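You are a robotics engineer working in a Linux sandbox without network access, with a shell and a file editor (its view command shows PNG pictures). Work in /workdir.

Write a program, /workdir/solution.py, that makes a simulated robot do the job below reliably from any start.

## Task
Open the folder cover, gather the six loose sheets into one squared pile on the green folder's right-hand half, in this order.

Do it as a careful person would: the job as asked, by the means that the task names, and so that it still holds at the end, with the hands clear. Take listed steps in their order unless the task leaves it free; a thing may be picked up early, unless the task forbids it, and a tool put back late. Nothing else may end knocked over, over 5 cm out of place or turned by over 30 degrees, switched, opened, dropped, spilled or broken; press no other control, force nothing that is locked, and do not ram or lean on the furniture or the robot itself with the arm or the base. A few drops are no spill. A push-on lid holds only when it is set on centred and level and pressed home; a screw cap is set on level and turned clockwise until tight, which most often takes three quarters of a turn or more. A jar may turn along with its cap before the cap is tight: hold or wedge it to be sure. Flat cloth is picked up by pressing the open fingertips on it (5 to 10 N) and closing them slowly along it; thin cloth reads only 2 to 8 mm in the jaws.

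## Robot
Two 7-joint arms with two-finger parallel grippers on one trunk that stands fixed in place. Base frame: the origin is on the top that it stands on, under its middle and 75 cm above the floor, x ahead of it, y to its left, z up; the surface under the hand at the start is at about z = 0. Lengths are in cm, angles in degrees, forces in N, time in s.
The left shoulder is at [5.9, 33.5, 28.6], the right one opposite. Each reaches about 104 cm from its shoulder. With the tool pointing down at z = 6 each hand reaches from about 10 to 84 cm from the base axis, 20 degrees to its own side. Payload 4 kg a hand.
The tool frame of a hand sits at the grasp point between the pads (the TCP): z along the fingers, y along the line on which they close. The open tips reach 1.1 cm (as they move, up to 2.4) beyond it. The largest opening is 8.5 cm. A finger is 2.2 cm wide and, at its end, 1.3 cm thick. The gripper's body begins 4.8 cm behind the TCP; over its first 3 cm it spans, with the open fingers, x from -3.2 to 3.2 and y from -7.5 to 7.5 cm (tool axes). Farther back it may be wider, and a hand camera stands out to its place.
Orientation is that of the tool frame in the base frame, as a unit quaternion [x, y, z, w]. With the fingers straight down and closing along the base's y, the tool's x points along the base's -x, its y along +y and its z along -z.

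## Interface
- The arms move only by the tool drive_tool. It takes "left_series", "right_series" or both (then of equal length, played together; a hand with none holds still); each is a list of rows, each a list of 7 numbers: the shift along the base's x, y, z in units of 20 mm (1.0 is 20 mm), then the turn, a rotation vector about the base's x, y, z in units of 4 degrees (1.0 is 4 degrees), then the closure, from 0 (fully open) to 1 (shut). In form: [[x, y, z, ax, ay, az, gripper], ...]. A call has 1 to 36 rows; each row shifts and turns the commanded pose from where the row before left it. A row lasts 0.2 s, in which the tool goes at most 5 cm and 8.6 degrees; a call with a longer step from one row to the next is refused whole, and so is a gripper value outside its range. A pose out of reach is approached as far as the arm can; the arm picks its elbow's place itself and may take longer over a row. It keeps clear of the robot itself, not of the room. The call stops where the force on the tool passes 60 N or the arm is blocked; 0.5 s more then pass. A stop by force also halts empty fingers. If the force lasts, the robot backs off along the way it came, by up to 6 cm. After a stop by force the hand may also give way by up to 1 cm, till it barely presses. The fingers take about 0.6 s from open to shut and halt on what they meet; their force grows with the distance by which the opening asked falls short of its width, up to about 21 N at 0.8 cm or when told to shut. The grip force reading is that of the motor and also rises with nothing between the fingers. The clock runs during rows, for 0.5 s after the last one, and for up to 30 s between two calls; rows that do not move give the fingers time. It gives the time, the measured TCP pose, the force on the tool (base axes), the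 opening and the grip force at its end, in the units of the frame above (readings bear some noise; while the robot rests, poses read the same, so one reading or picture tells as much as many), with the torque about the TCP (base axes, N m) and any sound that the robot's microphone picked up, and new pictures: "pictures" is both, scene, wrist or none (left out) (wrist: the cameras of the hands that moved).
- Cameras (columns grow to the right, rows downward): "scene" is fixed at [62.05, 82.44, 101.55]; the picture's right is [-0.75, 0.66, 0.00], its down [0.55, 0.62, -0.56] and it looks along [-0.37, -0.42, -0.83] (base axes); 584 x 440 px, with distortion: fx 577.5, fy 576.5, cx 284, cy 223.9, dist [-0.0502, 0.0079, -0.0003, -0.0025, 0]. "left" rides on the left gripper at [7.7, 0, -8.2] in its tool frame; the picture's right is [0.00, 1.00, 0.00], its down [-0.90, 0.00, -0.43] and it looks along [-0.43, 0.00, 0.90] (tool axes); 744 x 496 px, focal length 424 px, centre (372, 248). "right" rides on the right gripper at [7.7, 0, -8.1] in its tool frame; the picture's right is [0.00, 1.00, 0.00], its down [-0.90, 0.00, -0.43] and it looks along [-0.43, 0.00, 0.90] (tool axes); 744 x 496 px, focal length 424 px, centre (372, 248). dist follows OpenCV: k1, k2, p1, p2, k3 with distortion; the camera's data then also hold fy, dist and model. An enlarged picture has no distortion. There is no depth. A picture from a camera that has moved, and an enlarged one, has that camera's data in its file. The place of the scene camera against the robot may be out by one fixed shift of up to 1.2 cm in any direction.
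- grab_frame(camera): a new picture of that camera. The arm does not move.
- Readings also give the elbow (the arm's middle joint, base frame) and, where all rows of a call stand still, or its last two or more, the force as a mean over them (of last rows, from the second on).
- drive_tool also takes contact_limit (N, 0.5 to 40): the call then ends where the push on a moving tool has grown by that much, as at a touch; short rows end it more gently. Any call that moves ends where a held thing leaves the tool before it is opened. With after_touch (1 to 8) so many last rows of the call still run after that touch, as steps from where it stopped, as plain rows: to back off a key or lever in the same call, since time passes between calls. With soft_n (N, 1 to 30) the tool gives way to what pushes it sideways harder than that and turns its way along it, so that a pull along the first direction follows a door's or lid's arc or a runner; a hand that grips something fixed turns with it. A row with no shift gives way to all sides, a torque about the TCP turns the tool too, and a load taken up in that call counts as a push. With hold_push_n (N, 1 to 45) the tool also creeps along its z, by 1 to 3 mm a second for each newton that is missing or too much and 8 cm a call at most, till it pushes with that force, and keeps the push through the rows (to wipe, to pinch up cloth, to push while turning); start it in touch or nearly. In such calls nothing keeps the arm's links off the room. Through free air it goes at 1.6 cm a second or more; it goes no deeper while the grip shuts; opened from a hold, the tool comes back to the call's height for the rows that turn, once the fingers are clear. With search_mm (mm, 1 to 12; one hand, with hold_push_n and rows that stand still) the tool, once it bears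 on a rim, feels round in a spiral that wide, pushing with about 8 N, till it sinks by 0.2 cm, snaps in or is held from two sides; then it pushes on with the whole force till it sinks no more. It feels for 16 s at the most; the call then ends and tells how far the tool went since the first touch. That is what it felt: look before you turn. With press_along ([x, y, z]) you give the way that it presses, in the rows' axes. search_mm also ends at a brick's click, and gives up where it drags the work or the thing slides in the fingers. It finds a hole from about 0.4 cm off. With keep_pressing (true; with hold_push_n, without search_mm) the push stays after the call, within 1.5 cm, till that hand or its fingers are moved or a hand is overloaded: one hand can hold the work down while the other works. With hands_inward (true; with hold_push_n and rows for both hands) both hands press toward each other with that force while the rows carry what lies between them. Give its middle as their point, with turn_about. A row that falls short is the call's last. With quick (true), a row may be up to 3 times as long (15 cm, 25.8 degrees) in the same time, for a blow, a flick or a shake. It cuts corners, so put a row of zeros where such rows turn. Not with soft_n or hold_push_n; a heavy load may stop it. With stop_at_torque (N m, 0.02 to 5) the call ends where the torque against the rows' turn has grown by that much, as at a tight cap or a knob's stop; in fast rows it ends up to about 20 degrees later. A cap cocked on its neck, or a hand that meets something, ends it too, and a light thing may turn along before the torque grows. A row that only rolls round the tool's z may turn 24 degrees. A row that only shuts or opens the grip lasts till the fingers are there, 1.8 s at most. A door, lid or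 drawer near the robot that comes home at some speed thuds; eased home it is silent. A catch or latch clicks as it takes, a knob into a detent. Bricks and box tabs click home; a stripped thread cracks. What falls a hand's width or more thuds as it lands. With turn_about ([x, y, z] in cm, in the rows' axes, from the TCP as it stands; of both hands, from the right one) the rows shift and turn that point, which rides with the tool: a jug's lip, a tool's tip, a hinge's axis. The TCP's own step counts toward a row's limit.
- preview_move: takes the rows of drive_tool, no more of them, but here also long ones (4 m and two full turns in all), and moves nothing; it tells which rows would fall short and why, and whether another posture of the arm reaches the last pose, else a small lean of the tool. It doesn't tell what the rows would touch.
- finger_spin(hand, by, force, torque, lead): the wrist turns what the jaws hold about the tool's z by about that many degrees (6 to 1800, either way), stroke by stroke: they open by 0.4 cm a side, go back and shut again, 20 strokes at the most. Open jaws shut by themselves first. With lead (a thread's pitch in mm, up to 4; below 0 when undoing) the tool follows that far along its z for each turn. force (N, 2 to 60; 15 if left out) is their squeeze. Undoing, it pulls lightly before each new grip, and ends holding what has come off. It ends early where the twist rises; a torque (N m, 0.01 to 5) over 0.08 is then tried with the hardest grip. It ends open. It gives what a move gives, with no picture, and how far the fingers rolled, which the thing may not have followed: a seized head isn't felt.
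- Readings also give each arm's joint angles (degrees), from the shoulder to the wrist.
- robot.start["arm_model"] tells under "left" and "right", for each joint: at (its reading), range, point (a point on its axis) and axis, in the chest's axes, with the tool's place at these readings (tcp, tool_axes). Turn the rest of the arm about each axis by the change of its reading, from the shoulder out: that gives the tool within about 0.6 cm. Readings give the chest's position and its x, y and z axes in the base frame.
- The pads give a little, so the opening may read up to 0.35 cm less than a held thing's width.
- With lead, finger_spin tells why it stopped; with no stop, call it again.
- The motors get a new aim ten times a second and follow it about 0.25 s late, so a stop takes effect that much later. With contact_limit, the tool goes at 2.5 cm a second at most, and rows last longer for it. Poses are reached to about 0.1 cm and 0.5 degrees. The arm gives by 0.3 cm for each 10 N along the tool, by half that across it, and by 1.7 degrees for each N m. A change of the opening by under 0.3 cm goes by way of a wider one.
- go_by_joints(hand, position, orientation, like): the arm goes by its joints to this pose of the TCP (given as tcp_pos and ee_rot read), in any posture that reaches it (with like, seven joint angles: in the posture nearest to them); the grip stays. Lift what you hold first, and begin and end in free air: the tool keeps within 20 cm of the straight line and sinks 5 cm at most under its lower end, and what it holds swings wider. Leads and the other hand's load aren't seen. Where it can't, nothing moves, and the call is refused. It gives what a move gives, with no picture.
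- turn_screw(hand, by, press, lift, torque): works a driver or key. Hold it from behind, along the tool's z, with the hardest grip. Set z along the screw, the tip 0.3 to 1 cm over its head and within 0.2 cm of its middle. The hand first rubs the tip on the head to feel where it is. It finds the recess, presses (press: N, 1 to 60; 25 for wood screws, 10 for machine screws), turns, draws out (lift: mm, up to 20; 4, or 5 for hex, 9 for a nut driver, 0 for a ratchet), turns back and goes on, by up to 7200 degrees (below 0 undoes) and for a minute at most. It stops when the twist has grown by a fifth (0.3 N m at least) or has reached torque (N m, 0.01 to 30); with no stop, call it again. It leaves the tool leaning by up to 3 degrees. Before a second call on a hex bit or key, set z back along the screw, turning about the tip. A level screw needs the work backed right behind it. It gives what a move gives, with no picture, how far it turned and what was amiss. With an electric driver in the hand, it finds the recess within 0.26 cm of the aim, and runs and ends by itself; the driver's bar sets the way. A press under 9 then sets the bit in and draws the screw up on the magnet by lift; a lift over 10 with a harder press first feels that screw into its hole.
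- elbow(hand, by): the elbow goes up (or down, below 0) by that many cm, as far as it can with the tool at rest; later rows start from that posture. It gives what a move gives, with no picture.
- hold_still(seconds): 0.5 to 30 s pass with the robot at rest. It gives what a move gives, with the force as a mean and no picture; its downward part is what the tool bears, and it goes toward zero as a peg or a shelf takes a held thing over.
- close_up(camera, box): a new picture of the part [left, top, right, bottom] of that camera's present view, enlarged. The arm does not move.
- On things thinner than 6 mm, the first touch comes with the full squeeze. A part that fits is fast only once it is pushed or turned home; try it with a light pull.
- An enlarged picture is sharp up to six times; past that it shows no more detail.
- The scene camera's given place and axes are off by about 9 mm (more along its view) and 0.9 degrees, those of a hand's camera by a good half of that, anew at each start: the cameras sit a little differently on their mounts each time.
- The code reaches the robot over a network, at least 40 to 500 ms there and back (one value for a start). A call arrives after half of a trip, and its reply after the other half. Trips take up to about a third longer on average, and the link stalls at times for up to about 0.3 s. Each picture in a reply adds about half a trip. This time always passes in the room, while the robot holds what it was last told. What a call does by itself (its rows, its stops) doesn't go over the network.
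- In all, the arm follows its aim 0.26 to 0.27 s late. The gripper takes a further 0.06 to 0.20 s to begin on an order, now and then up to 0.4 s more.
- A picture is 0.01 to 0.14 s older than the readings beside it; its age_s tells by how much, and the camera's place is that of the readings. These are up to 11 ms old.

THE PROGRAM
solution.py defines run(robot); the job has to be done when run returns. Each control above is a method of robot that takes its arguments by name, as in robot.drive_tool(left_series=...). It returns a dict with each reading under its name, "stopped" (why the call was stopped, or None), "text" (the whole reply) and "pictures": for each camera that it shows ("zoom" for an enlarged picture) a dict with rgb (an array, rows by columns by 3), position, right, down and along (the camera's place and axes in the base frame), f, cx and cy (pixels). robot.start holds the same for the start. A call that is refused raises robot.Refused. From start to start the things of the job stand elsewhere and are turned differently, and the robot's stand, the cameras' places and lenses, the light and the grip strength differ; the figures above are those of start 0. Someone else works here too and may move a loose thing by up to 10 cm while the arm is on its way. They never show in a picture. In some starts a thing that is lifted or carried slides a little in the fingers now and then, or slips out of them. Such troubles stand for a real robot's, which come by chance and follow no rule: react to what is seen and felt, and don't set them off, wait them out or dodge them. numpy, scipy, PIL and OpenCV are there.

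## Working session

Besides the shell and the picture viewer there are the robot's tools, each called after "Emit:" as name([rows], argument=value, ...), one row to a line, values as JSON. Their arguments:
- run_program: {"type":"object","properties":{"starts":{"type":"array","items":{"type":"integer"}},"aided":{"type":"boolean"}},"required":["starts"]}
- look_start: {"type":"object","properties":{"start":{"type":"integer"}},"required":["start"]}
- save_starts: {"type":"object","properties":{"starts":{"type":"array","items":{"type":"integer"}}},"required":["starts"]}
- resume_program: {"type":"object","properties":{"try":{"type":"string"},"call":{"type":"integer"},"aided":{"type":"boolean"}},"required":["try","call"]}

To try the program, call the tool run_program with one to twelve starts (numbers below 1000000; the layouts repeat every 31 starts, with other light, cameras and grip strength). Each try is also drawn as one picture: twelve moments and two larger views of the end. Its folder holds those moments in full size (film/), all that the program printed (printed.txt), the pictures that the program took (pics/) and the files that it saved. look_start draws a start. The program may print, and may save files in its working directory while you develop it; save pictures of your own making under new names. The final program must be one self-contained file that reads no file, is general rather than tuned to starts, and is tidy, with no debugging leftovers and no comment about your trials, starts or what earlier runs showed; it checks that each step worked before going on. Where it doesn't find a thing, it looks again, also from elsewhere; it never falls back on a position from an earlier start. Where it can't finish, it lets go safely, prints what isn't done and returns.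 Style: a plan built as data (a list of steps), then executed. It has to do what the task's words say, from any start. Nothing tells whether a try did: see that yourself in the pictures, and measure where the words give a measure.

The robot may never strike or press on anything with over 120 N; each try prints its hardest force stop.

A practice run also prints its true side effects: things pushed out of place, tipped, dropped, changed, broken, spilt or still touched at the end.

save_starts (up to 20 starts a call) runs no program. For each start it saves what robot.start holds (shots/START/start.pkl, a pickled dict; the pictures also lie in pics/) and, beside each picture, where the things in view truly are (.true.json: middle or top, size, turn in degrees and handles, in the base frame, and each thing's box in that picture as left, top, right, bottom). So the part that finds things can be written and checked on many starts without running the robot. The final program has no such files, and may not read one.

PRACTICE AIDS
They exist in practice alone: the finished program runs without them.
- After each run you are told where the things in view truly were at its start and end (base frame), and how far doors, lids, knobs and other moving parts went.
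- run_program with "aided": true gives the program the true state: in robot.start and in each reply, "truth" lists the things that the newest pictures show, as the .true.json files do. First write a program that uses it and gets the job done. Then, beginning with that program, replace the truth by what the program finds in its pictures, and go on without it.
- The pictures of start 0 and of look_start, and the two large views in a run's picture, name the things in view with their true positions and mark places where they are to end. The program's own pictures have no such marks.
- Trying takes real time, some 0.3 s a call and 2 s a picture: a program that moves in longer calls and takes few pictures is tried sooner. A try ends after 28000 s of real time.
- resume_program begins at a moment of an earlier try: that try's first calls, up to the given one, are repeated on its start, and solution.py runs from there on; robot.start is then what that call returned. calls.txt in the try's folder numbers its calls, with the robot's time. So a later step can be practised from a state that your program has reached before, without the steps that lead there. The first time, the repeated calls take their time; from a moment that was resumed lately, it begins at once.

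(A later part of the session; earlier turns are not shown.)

View /workdir/dev/ends042.png

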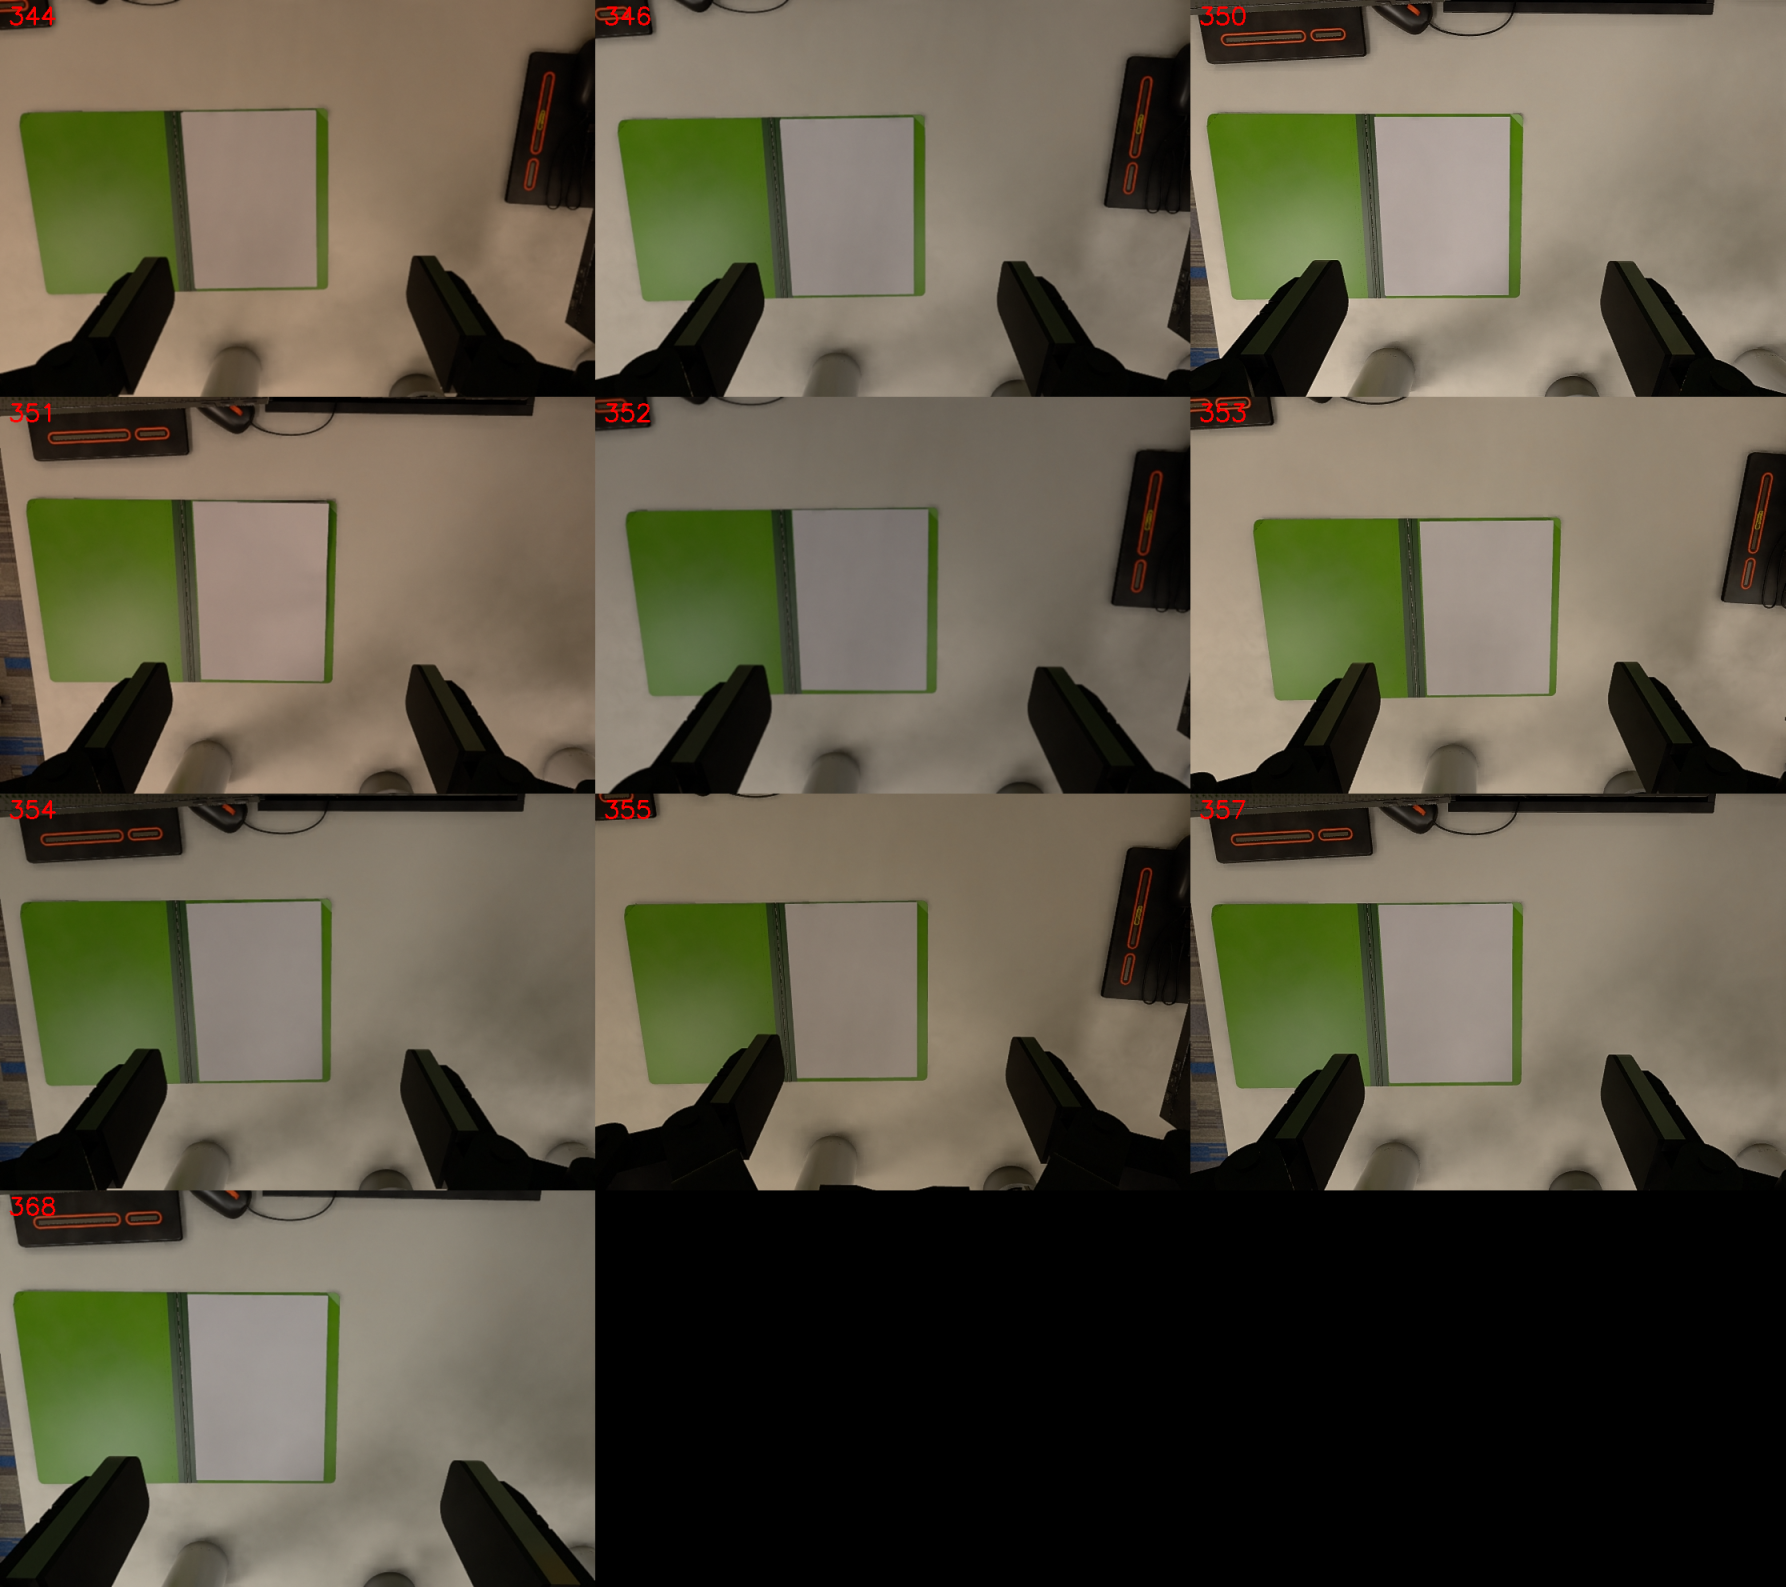

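```bash
cd /workdir; ls runs/042_start351/pics | tr '\n' ' '; python - <<'E'
import glob,cv2,numpy as np
ps=sorted(glob.glob('runs/042_start351/pics/*left.png'))
ims=[]
for p in ps[-12:]:
    im=cv2.imread(p); cv2.putText(im,p.split('/')[-1],(10,30),0,1,(0,0,255),2); ims.append(im)
g=np.vstack([np.hstack(ims[i:i+3]) for i in range(0,12,3)])
cv2.imwrite('dev/v351.png',cv2.resize(g,None,fx=0.8,fy=0.8,interpolation=cv2.INTER_AREA))
im=cv2.imread(ps[-1])[100:380,200:460]
im2=cv2.imread(ps[-2])[100:380,260:580]
z=np.hstack([im,im2])
z=cv2.resize(z,None,fx=3,fy=3,interpolation=cv2.INTER_CUBIC)
cv2.imwrite('dev/v351z.png',np.clip((z.astype(float)-40)*1.7,0,255).astype(np.uint8))
E
```

```text
000_left.json 000_left.png 000_right.json 000_right.png 000_scene.json 000_scene.png 008_left.json 008_left.png 010_left.json 010_left.png 023_left.json 023_left.png 026_left.json 026_left.png 040_left.json 040_left.png 043_left.json 043_left.png 062_left.json 062_left.png 065_left.json 065_left.png 081_left.json 081_left.png 084_left.json 084_left.png 097_left.json 097_left.png 099_left.json 099_left.png 101_left.json 101_left.png 128_left.json 128_left.png 130_left.json 130_left.png 145_left.json 145_left.png 147_left.json 147_left.png 172_left.json 172_left.png 175_left.json 175_left.png 198_left.json 198_left.png 200_left.json 200_left.png 236_left.json 236_left.png 238_left.json 238_left.png 253_left.json 253_left.png 255_left.json 255_left.png 258_left.json 258_left.png 274_left.json 274_left.png 276_left.json 276_left.png 278_left.json 278_left.png 294_left.json 294_left.png 296_left.json 296_left.png 
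```

View /workdir/dev/v351.png

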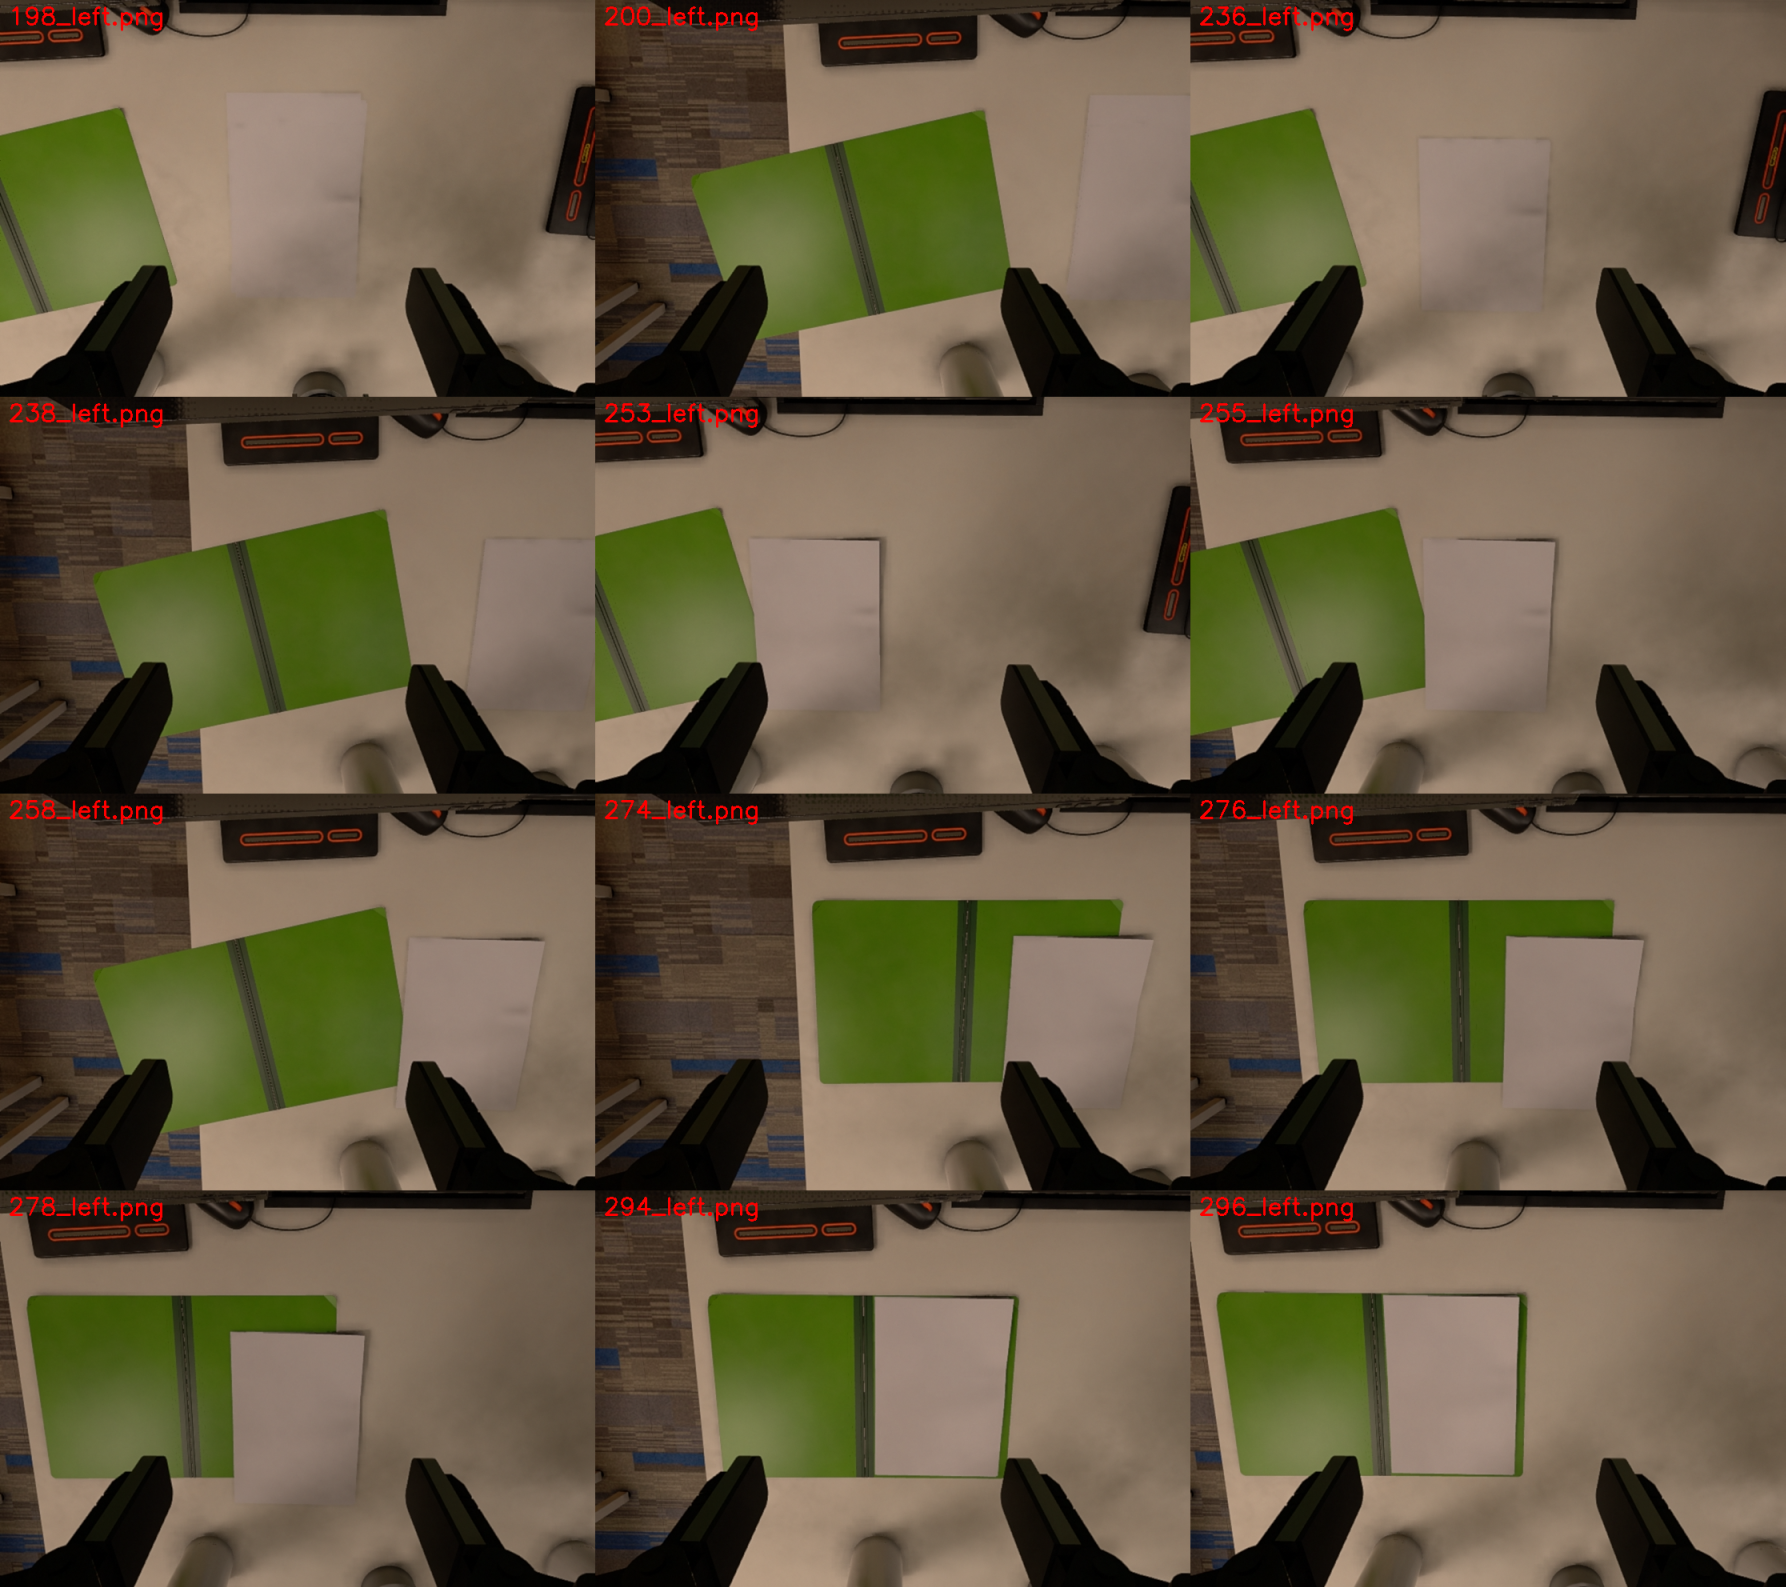

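View /workdir/dev/v351z.png

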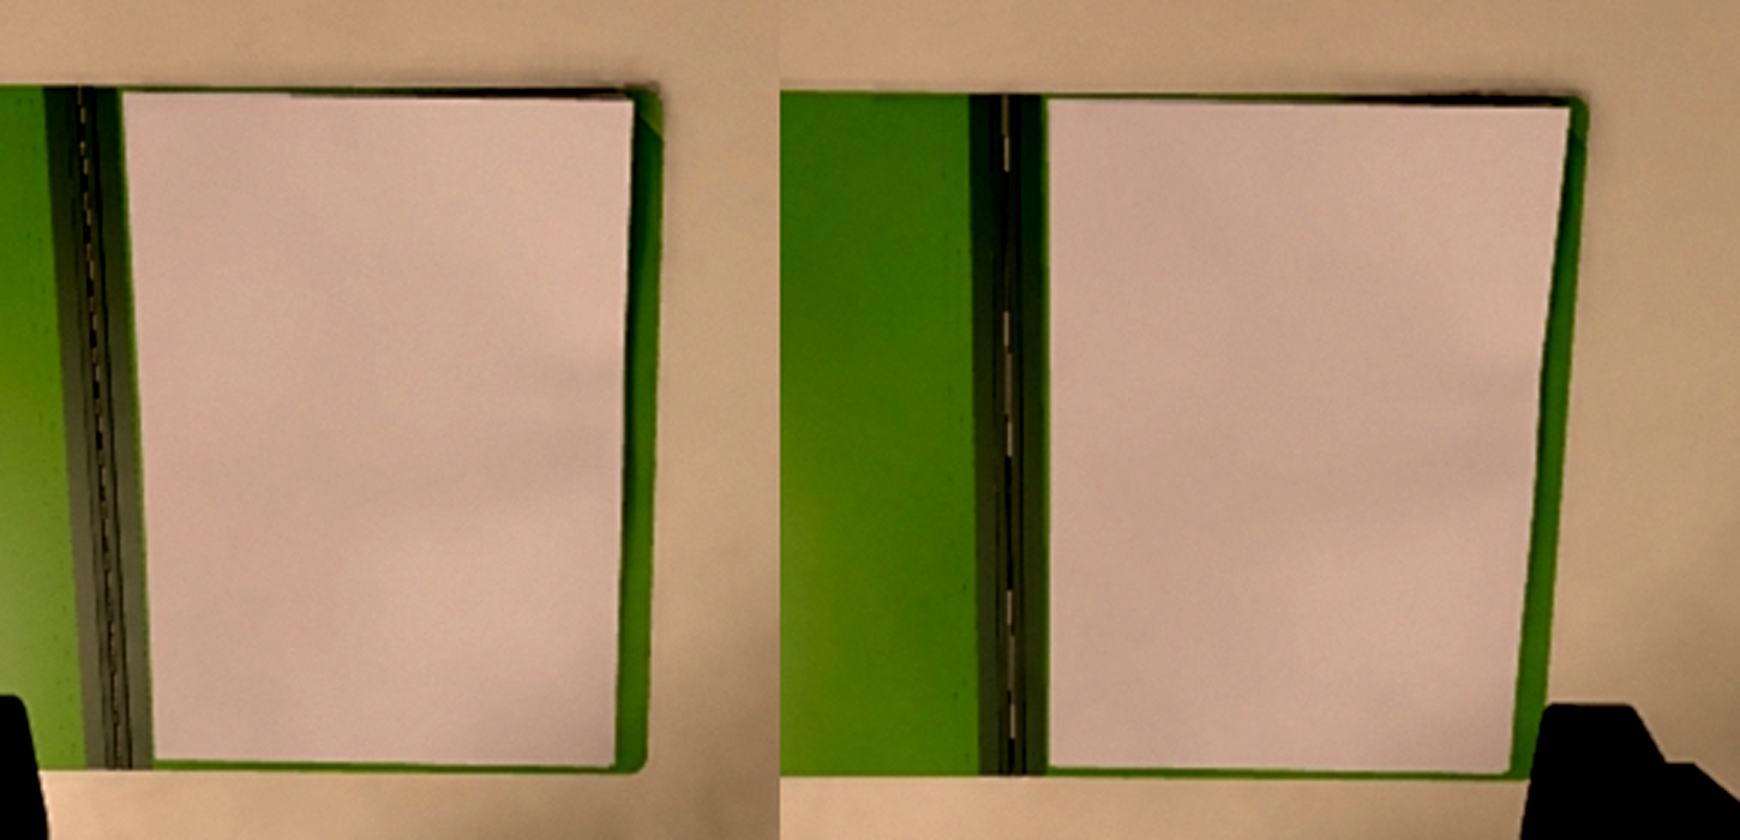

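```bash
cd /workdir; python - <<'E'
import glob,cv2,numpy as np
ps=[f'runs/042_start351/pics/{n:03d}_left.png' for n in (8,26,43,65,84,101,130,145,147,172,175,198)]
ims=[]
for p in ps:
    im=cv2.imread(p); im=np.clip((im.astype(float)-50)*1.9,0,255).astype(np.uint8); cv2.putText(im,p.split('/')[-1],(10,30),0,1,(0,0,255),2); ims.append(im)
g=np.vstack([np.hstack(ims[i:i+3]) for i in range(0,12,3)])
cv2.imwrite('dev/v351.png',cv2.resize(g,None,fx=0.8,fy=0.8,interpolation=cv2.INTER_AREA))
E
```

```text
(no output)
```

View /workdir/dev/v351.png

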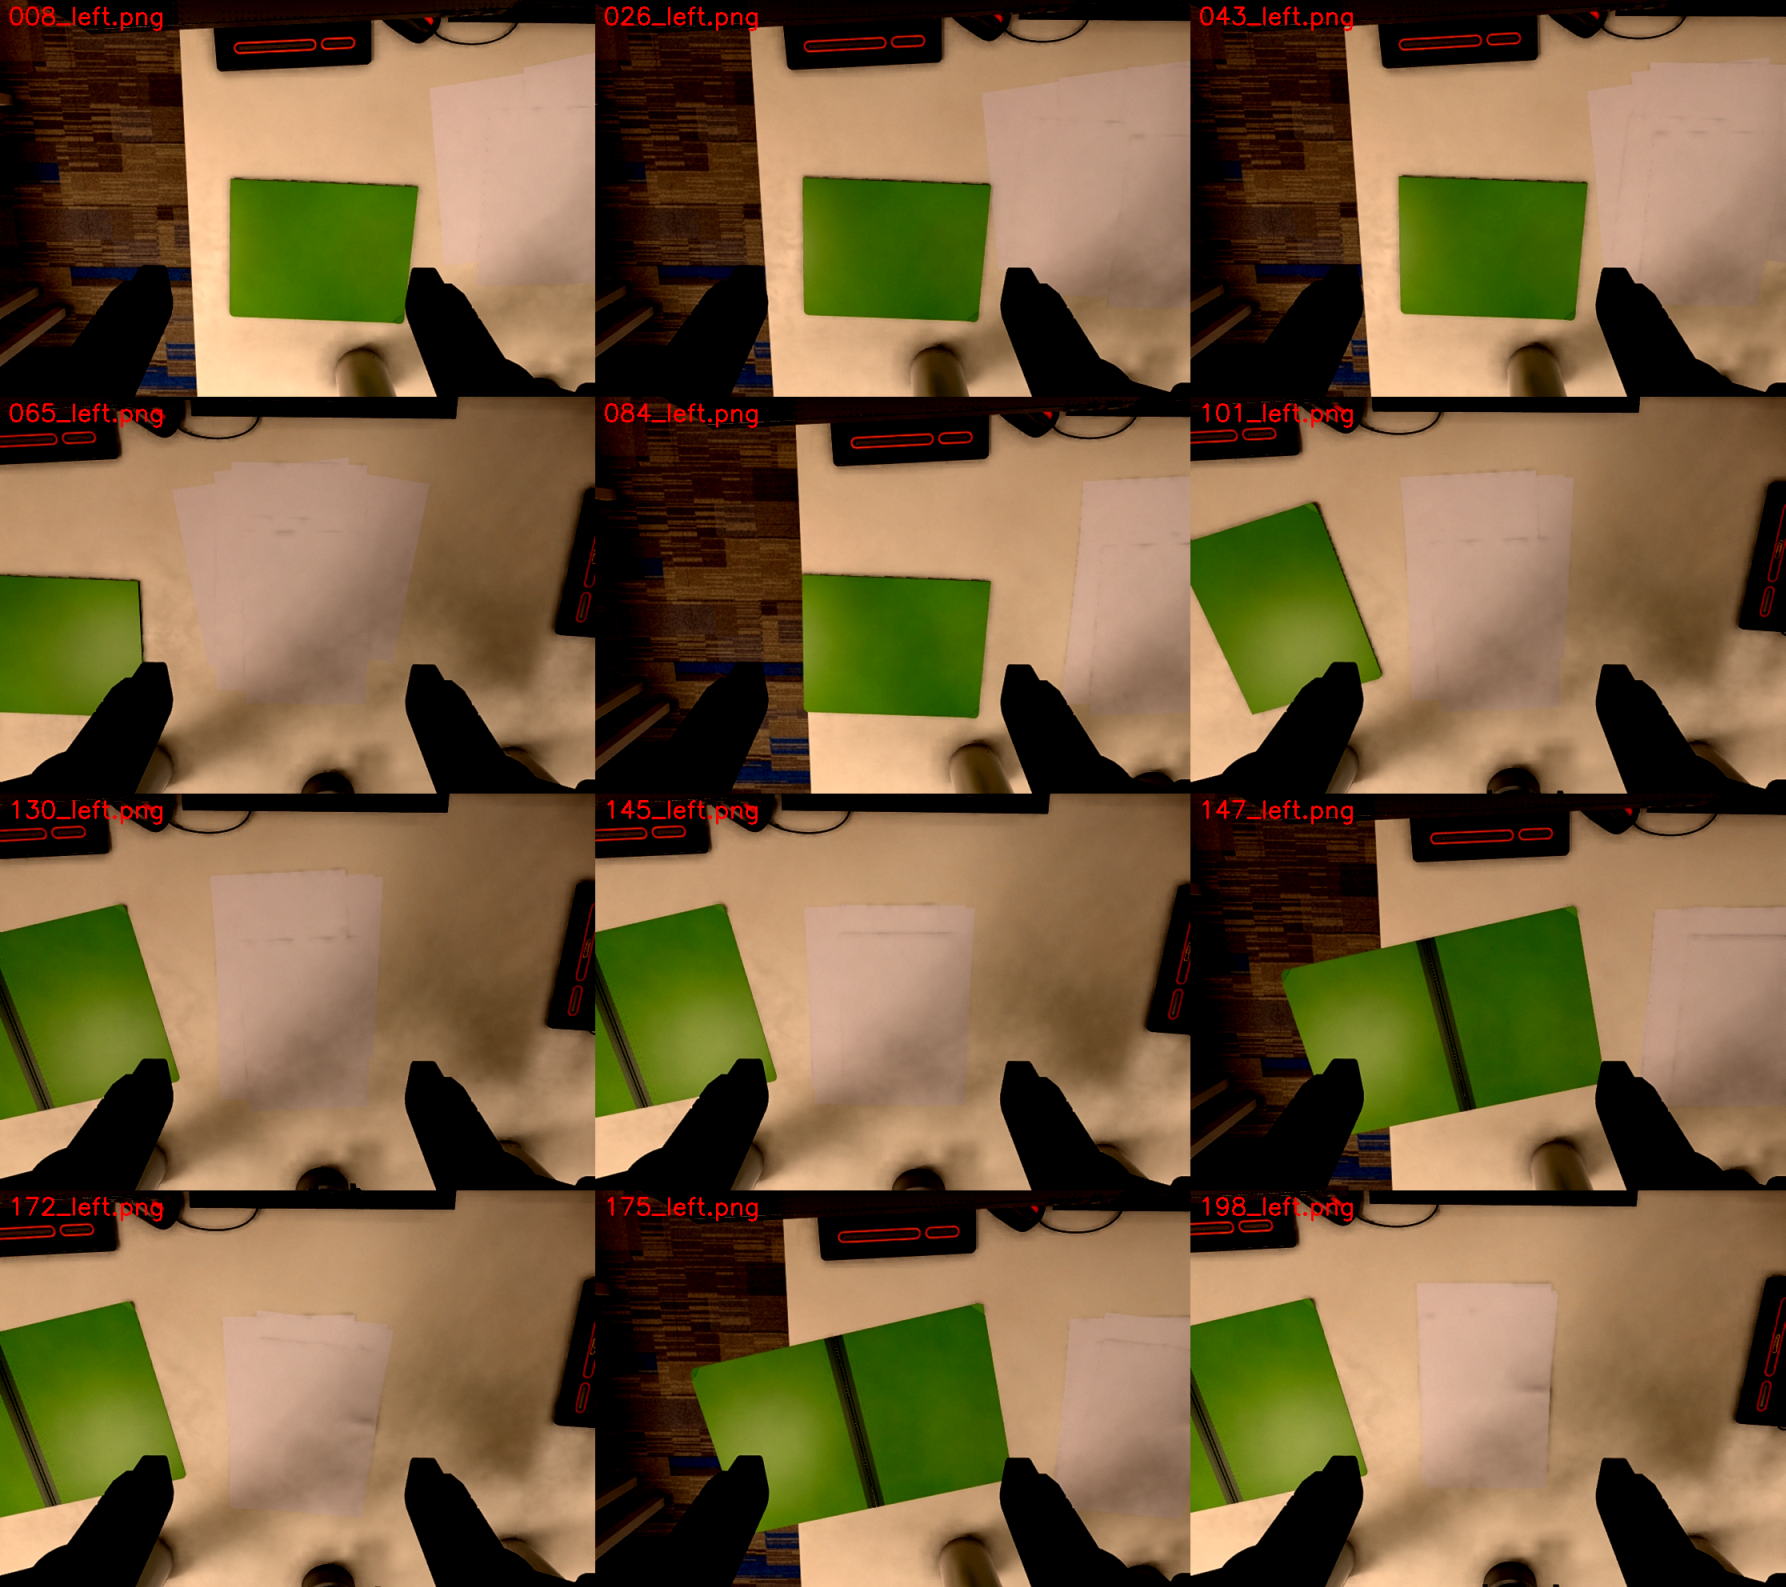

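Emit:
run_program(starts=[372,397,400,389,390,394,395,396,401,387,378,373])

```text
start 372: the program ran to its end; ended at 624 s after 231 calls; force stops 0; side effects: none; picture: runs/043_start372/film.png
truly, at the start (base frame, cm): folder cover middle [22.9, 60.3, 0.4], turned to -0.3 degrees (shut 0.0, open 180.0); sheet of paper middle [42.8, 31.5, 0.0]; sheet of paper middle [46.6, 16.7, 0.0]; sheet of paper middle [47.9, -4.7, 0.0]; sheet of paper middle [48.2, 5.4, 0.1]; sheet of paper middle [38.0, 23.5, 0.1]; sheet of paper middle [37.9, 2.8, 0.1]; green folder middle [22.3, 60.6, 0.3], turned 154.0 degrees; right monitor screen middle [42.0, -24.8, 25.2], turned to 1.6 degrees (shut 0.0, open 12.0); right monitor tilt joint middle [41.8, -27.7, 26.2], turned to 0.0 degrees (shut -5.0, open 22.0); right monitor height slide middle [43.0, -29.6, 26.2], slid to 4.67 (shut 0.0, open 10.0); right monitor middle [43.2, -26.9, 17.3], turned 177.0 degrees; paper clip middle [45.3, -21.2, 1.2], turned 177.0 degrees; computer tower middle [74.6, -10.0, 17.0], turned -92.0 degrees; right mouse cord middle [37.0, -26.4, 1.3]; right mouse right button middle [49.4, -26.3, 3.3], slid to -0.0 (shut 0.0, open 0.1)
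truly, at the end (base frame, cm): folder cover middle [35.4, 51.7, 0.3], turned to 179.0 degrees (shut 0.0, open 180.0); sheet of paper middle [36.0, 28.1, 0.2]; sheet of paper middle [36.0, 28.1, 0.3]; sheet of paper middle [36.0, 28.1, 0.3]; green folder middle [35.7, 27.8, 0.3], turned -89.0 degrees; right monitor screen middle [42.0, -24.8, 25.2], turned to 1.6 degrees (shut 0.0, open 12.0); right mouse cord middle [37.0, -26.4, 1.3]; right monitor tilt joint middle [41.8, -27.7, 26.2], turned to 0.0 degrees (shut -5.0, open 22.0); paper clip middle [45.3, -21.2, 1.2], turned 177.0 degrees; right monitor height slide middle [43.0, -29.6, 26.2], slid to 4.67 (shut 0.0, open 10.0); right monitor middle [43.2, -26.9, 17.3], turned 177.0 degrees; left monitor power key middle [62.6, 42.7, 12.5], slid to -0.0 (shut 0.0, open 0.2); left monitor brighter key middle [62.4, 45.3, 12.5], slid to -0.0 (shut 0.0, open 0.2)
truly, parts that move: folder cover turns from 0 (shut) to 180 (open) degrees: -0.3 at the start, -0.3 to -0.3 on the way, -0.3 at the end; right monitor screen turns from 0 (shut) to 12 (open) degrees: 1.6 at the start, 1.6 to 1.6 on the way, 1.6 at the end; right monitor tilt joint turns from -5 (shut) to 22 (open) degrees: 0 at the start, 0 to 0 on the way, 0 at the end; right monitor height slide slides from 0 (shut) to 100 (open) mm: 46.7 at the start, 46.7 to 46.7 on the way, 46.7 at the end; right mouse right button slides from 0 (shut) to 1 (open) mm: -0 at the start, -0 to -0 on the way, -0 at the end; left monitor screen turns from 0 (shut) to 12 (open) degrees: 0 at the start, 0 to 0 on the way, 0 at the end; left monitor tilt joint turns from -5 (shut) to 22 (open) degrees: 1.7 at the start, 1.7 to 1.7 on the way, 1.7 at the end; left monitor height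 slide slides from 0 (shut) to 100 (open) mm: 48.2 at the start, 48.2 to 48.2 on the way, 48.2 at the end
Step: draw the farthest sheets in
Step: push the sheets out of the way
Step: clear a place for the folder
Step: turn the folder between the hands
Step: open the cover
Step: push the ends of the sheets together
Step: turn the sheets straight
Step: square the pile
Step: set the open folder beside the pile
Step: bring the pile over the folder's corner
Step: slip the folder under the pile
Step: slide the pile to the middle of the folder's right-hand half
Done: the cover is open and the squared pile lies on the folder's right-hand half.

start 397: the program ran to its end; ended at 636 s after 242 calls; force stops 0; side effects: none; picture: runs/043_start397/film.png
truly, at the start (base frame, cm): folder cover middle [22.5, 59.9, 0.4], turned to -0.3 degrees (shut 0.0, open 180.0); sheet of paper middle [42.8, 31.5, 0.0]; sheet of paper middle [46.6, 16.7, 0.0]; sheet of paper middle [47.9, -4.7, 0.0]; sheet of paper middle [48.2, 5.4, 0.1]; sheet of paper middle [38.0, 23.5, 0.1]; sheet of paper middle [37.9, 2.8, 0.1]; green folder middle [22.5, 59.3, 0.3], turned -91.0 degrees; right monitor screen middle [42.0, -24.8, 25.2], turned to 1.6 degrees (shut 0.0, open 12.0); left monitor screen middle [63.6, 65.4, 25.3], turned to 0.0 degrees (shut 0.0, open 12.0); left monitor power key middle [62.6, 42.7, 12.5], slid to -0.0 (shut 0.0, open 0.2); left monitor brighter key middle [62.4, 45.3, 12.5], slid to -0.0 (shut 0.0, open 0.2); left monitor dimmer key middle [62.3, 47.5, 12.5], slid to -0.0 (shut 0.0, open 0.2); left monitor tilt joint middle [66.5, 65.6, 26.2], turned to 1.7 degrees (shut -5.0, open 22.0)
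truly, at the end (base frame, cm): folder cover middle [38.2, 53.3, 0.3], turned to 179.0 degrees (shut 0.0, open 180.0); sheet of paper middle [38.0, 29.8, 0.1]; sheet of paper middle [38.1, 29.8, 0.2]; sheet of paper middle [38.0, 29.8, 0.3]; green folder middle [38.1, 29.4, 0.3], turned -90.0 degrees; right monitor screen middle [42.0, -24.8, 25.2], turned to 1.6 degrees (shut 0.0, open 12.0); right mouse cord middle [37.0, -26.4, 1.3]; paper clip middle [45.3, -21.2, 1.2], turned 177.0 degrees; right monitor middle [43.2, -26.9, 17.3], turned 177.0 degrees; left monitor power key middle [62.6, 42.7, 12.5], slid to -0.0 (shut 0.0, open 0.2); mouse cord plug middle [42.8, -28.9, 1.5], turned -4.0 degrees; left monitor brighter key middle [62.4, 45.3, 12.5], slid to -0.0 (shut 0.0, open 0.2)
truly, parts that move: folder cover turns from 0 (shut) to 180 (open) degrees: -0.3 at the start, -0.3 to -0.3 on the way, -0.3 at the end; right monitor screen turns from 0 (shut) to 12 (open) degrees: 1.6 at the start, 1.6 to 1.6 on the way, 1.6 at the end; left monitor screen turns from 0 (shut) to 12 (open) degrees: 0 at the start, 0 to 0 on the way, 0 at the end; left monitor power key slides from 0 (shut) to 2 (open) mm: -0 at the start, -0 to -0 on the way, -0 at the end; left monitor brighter key slides from 0 (shut) to 2 (open) mm: -0 at the start, -0 to -0 on the way, -0 at the end; left monitor dimmer key slides from 0 (shut) to 2 (open) mm: -0 at the start, -0 to -0 on the way, -0 at the end; left monitor tilt joint turns from -5 (shut) to 22 (open) degrees: 1.7 at the start, 1.7 to 1.7 on the way, 1.7 at the end; left monitor height slide slides from 0 (shut) to 100 (open) mm: 48.2 at the start, 48.2 to 48.2 on the way, 48.2 at the end
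Step: draw the farthest sheets in
Step: push the sheets out of the way
Step: clear a place for the folder
Step: turn the folder between the hands
Step: open the cover
Step: push the ends of the sheets together
Step: turn the sheets straight
Step: turn the sheets straight
Step: square the pile
Step: bring the pile over the folder's corner
Step: slip the folder under the pile
Step: slide the pile to the middle of the folder's right-hand half
Done: the cover is open and the squared pile lies on the folder's right-hand half.

start 400: the program ran to its end; ended at 259 s after 92 calls; force stops 0; side effects: none; picture: runs/043_start400/film.png
truly, at the start (base frame, cm): folder cover middle [31.1, 37.6, 0.4], turned to -0.3 degrees (shut 0.0, open 180.0); sheet of paper middle [37.8, 11.5, 0.0]; sheet of paper middle [41.6, -3.3, 0.0]; sheet of paper middle [42.9, -24.7, 0.0]; sheet of paper middle [43.2, -14.6, 0.1]; sheet of paper middle [33.0, 3.5, 0.1]; sheet of paper middle [32.9, -17.2, 0.1]; green folder middle [31.1, 38.2, 0.3], turned 96.0 degrees; left monitor screen middle [58.5, 45.4, 25.3], turned to 0.0 degrees (shut 0.0, open 12.0); left monitor power key middle [57.6, 22.7, 12.5], slid to -0.0 (shut 0.0, open 0.2); left monitor brighter key middle [57.4, 25.3, 12.5], slid to -0.0 (shut 0.0, open 0.2); left monitor dimmer key middle [57.3, 27.5, 12.5], slid to -0.0 (shut 0.0, open 0.2); right ctrl key middle [65.1, 1.9, 4.1], slid to -0.0 (shut 0.0, open 0.3); menu key middle [65.1, 4.2, 4.1], slid to -0.0 (shut 0.0, open 0.3); left key middle [65.1, -0.7, 4.1], slid to -0.0 (shut 0.0, open 0.3); sym key middle [65.1, 6.6, 4.1], slid to -0.0 (shut 0.0, open 0.3)
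truly, at the end (base frame, cm): folder cover middle [31.2, 53.8, 0.4], turned to -0.3 degrees (shut 0.0, open 180.0); sheet of paper middle [37.6, 12.3, 0.0]; sheet of paper middle [41.4, 6.0, 0.1]; sheet of paper middle [42.8, -1.9, 0.1]; sheet of paper middle [43.2, 5.0, 0.1]; sheet of paper middle [31.9, 6.4, 0.1]; sheet of paper middle [33.0, 1.8, 0.2]; green folder middle [31.2, 54.4, 0.3], turned 95.0 degrees; left monitor power key middle [57.6, 22.7, 12.5], slid to -0.0 (shut 0.0, open 0.2); left monitor brighter key middle [57.4, 25.3, 12.5], slid to -0.0 (shut 0.0, open 0.2); left monitor dimmer key middle [57.3, 27.5, 12.5], slid to -0.0 (shut 0.0, open 0.2); lock cable middle [77.7, -6.0, 21.0]
truly, parts that move: folder cover turns from 0 (shut) to 180 (open) degrees: -0.3 at the start, -0.3 to -0.3 on the way, -0.3 at the end; left monitor screen turns from 0 (shut) to 12 (open) degrees: 0 at the start, 0 to 0 on the way, 0 at the end; left monitor power key slides from 0 (shut) to 2 (open) mm: -0 at the start, -0 to -0 on the way, -0 at the end; left monitor brighter key slides from 0 (shut) to 2 (open) mm: -0 at the start, -0 to -0 on the way, -0 at the end; left monitor dimmer key slides from 0 (shut) to 2 (open) mm: -0 at the start, -0 to -0 on the way, -0 at the end; right ctrl key slides from 0 (shut) to 3 (open) mm: -0 at the start, -0 to -0 on the way, -0 at the end; menu key slides from 0 (shut) to 3 (open) mm: -0 at the start, -0 to -0 on the way, -0 at the end; left key slides from 0 (shut) to 3 (open) mm: -0 at the start, -0 to -0 on the way, -0 at the end
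Step: draw the farthest sheets in
Step: push the sheets out of the way
Step: slide the folder clear of the sheets
Step: slide the folder clear of the sheets
Step: slide the folder clear of the sheets
Trouble: no sheet is to be seen
Not done: draw the farthest sheets in; push the sheets out of the way; slide the folder clear of the sheets; clear a place for the folder; turn the folder between the hands; open the cover; draw the sheets away from the robot; draw the sheets away from the things behind them; push the ends of the sheets together; keep the folder clear of the sheets; turn the sheets straight; keep the sheets away from the robot; square the pile; set the open folder beside the pile; bring the pile over the folder's corner; slip the folder under the pile; slide the pile to the middle of the folder's right-hand half

start 389: the program ran to its end; ended at 645 s after 242 calls; force stops 0; side effects: none; picture: runs/043_start389/film.png
truly, at the start (base frame, cm): folder cover middle [33.2, 66.7, 0.4], turned to -0.3 degrees (shut 0.0, open 180.0); sheet of paper middle [47.8, 36.5, 0.0]; sheet of paper middle [51.6, 21.7, 0.0]; sheet of paper middle [52.9, 0.3, 0.0]; sheet of paper middle [53.2, 10.4, 0.1]; sheet of paper middle [43.0, 28.5, 0.1]; sheet of paper middle [42.9, 7.8, 0.1]; green folder middle [32.6, 66.5, 0.3], turned -159.0 degrees; right monitor screen middle [47.0, -19.8, 25.2], turned to 1.6 degrees (shut 0.0, open 12.0); right monitor middle [48.2, -21.9, 17.3], turned 177.0 degrees; computer tower middle [79.6, -5.0, 17.0], turned -92.0 degrees; paper clip middle [50.3, -16.2, 1.2], turned 177.0 degrees
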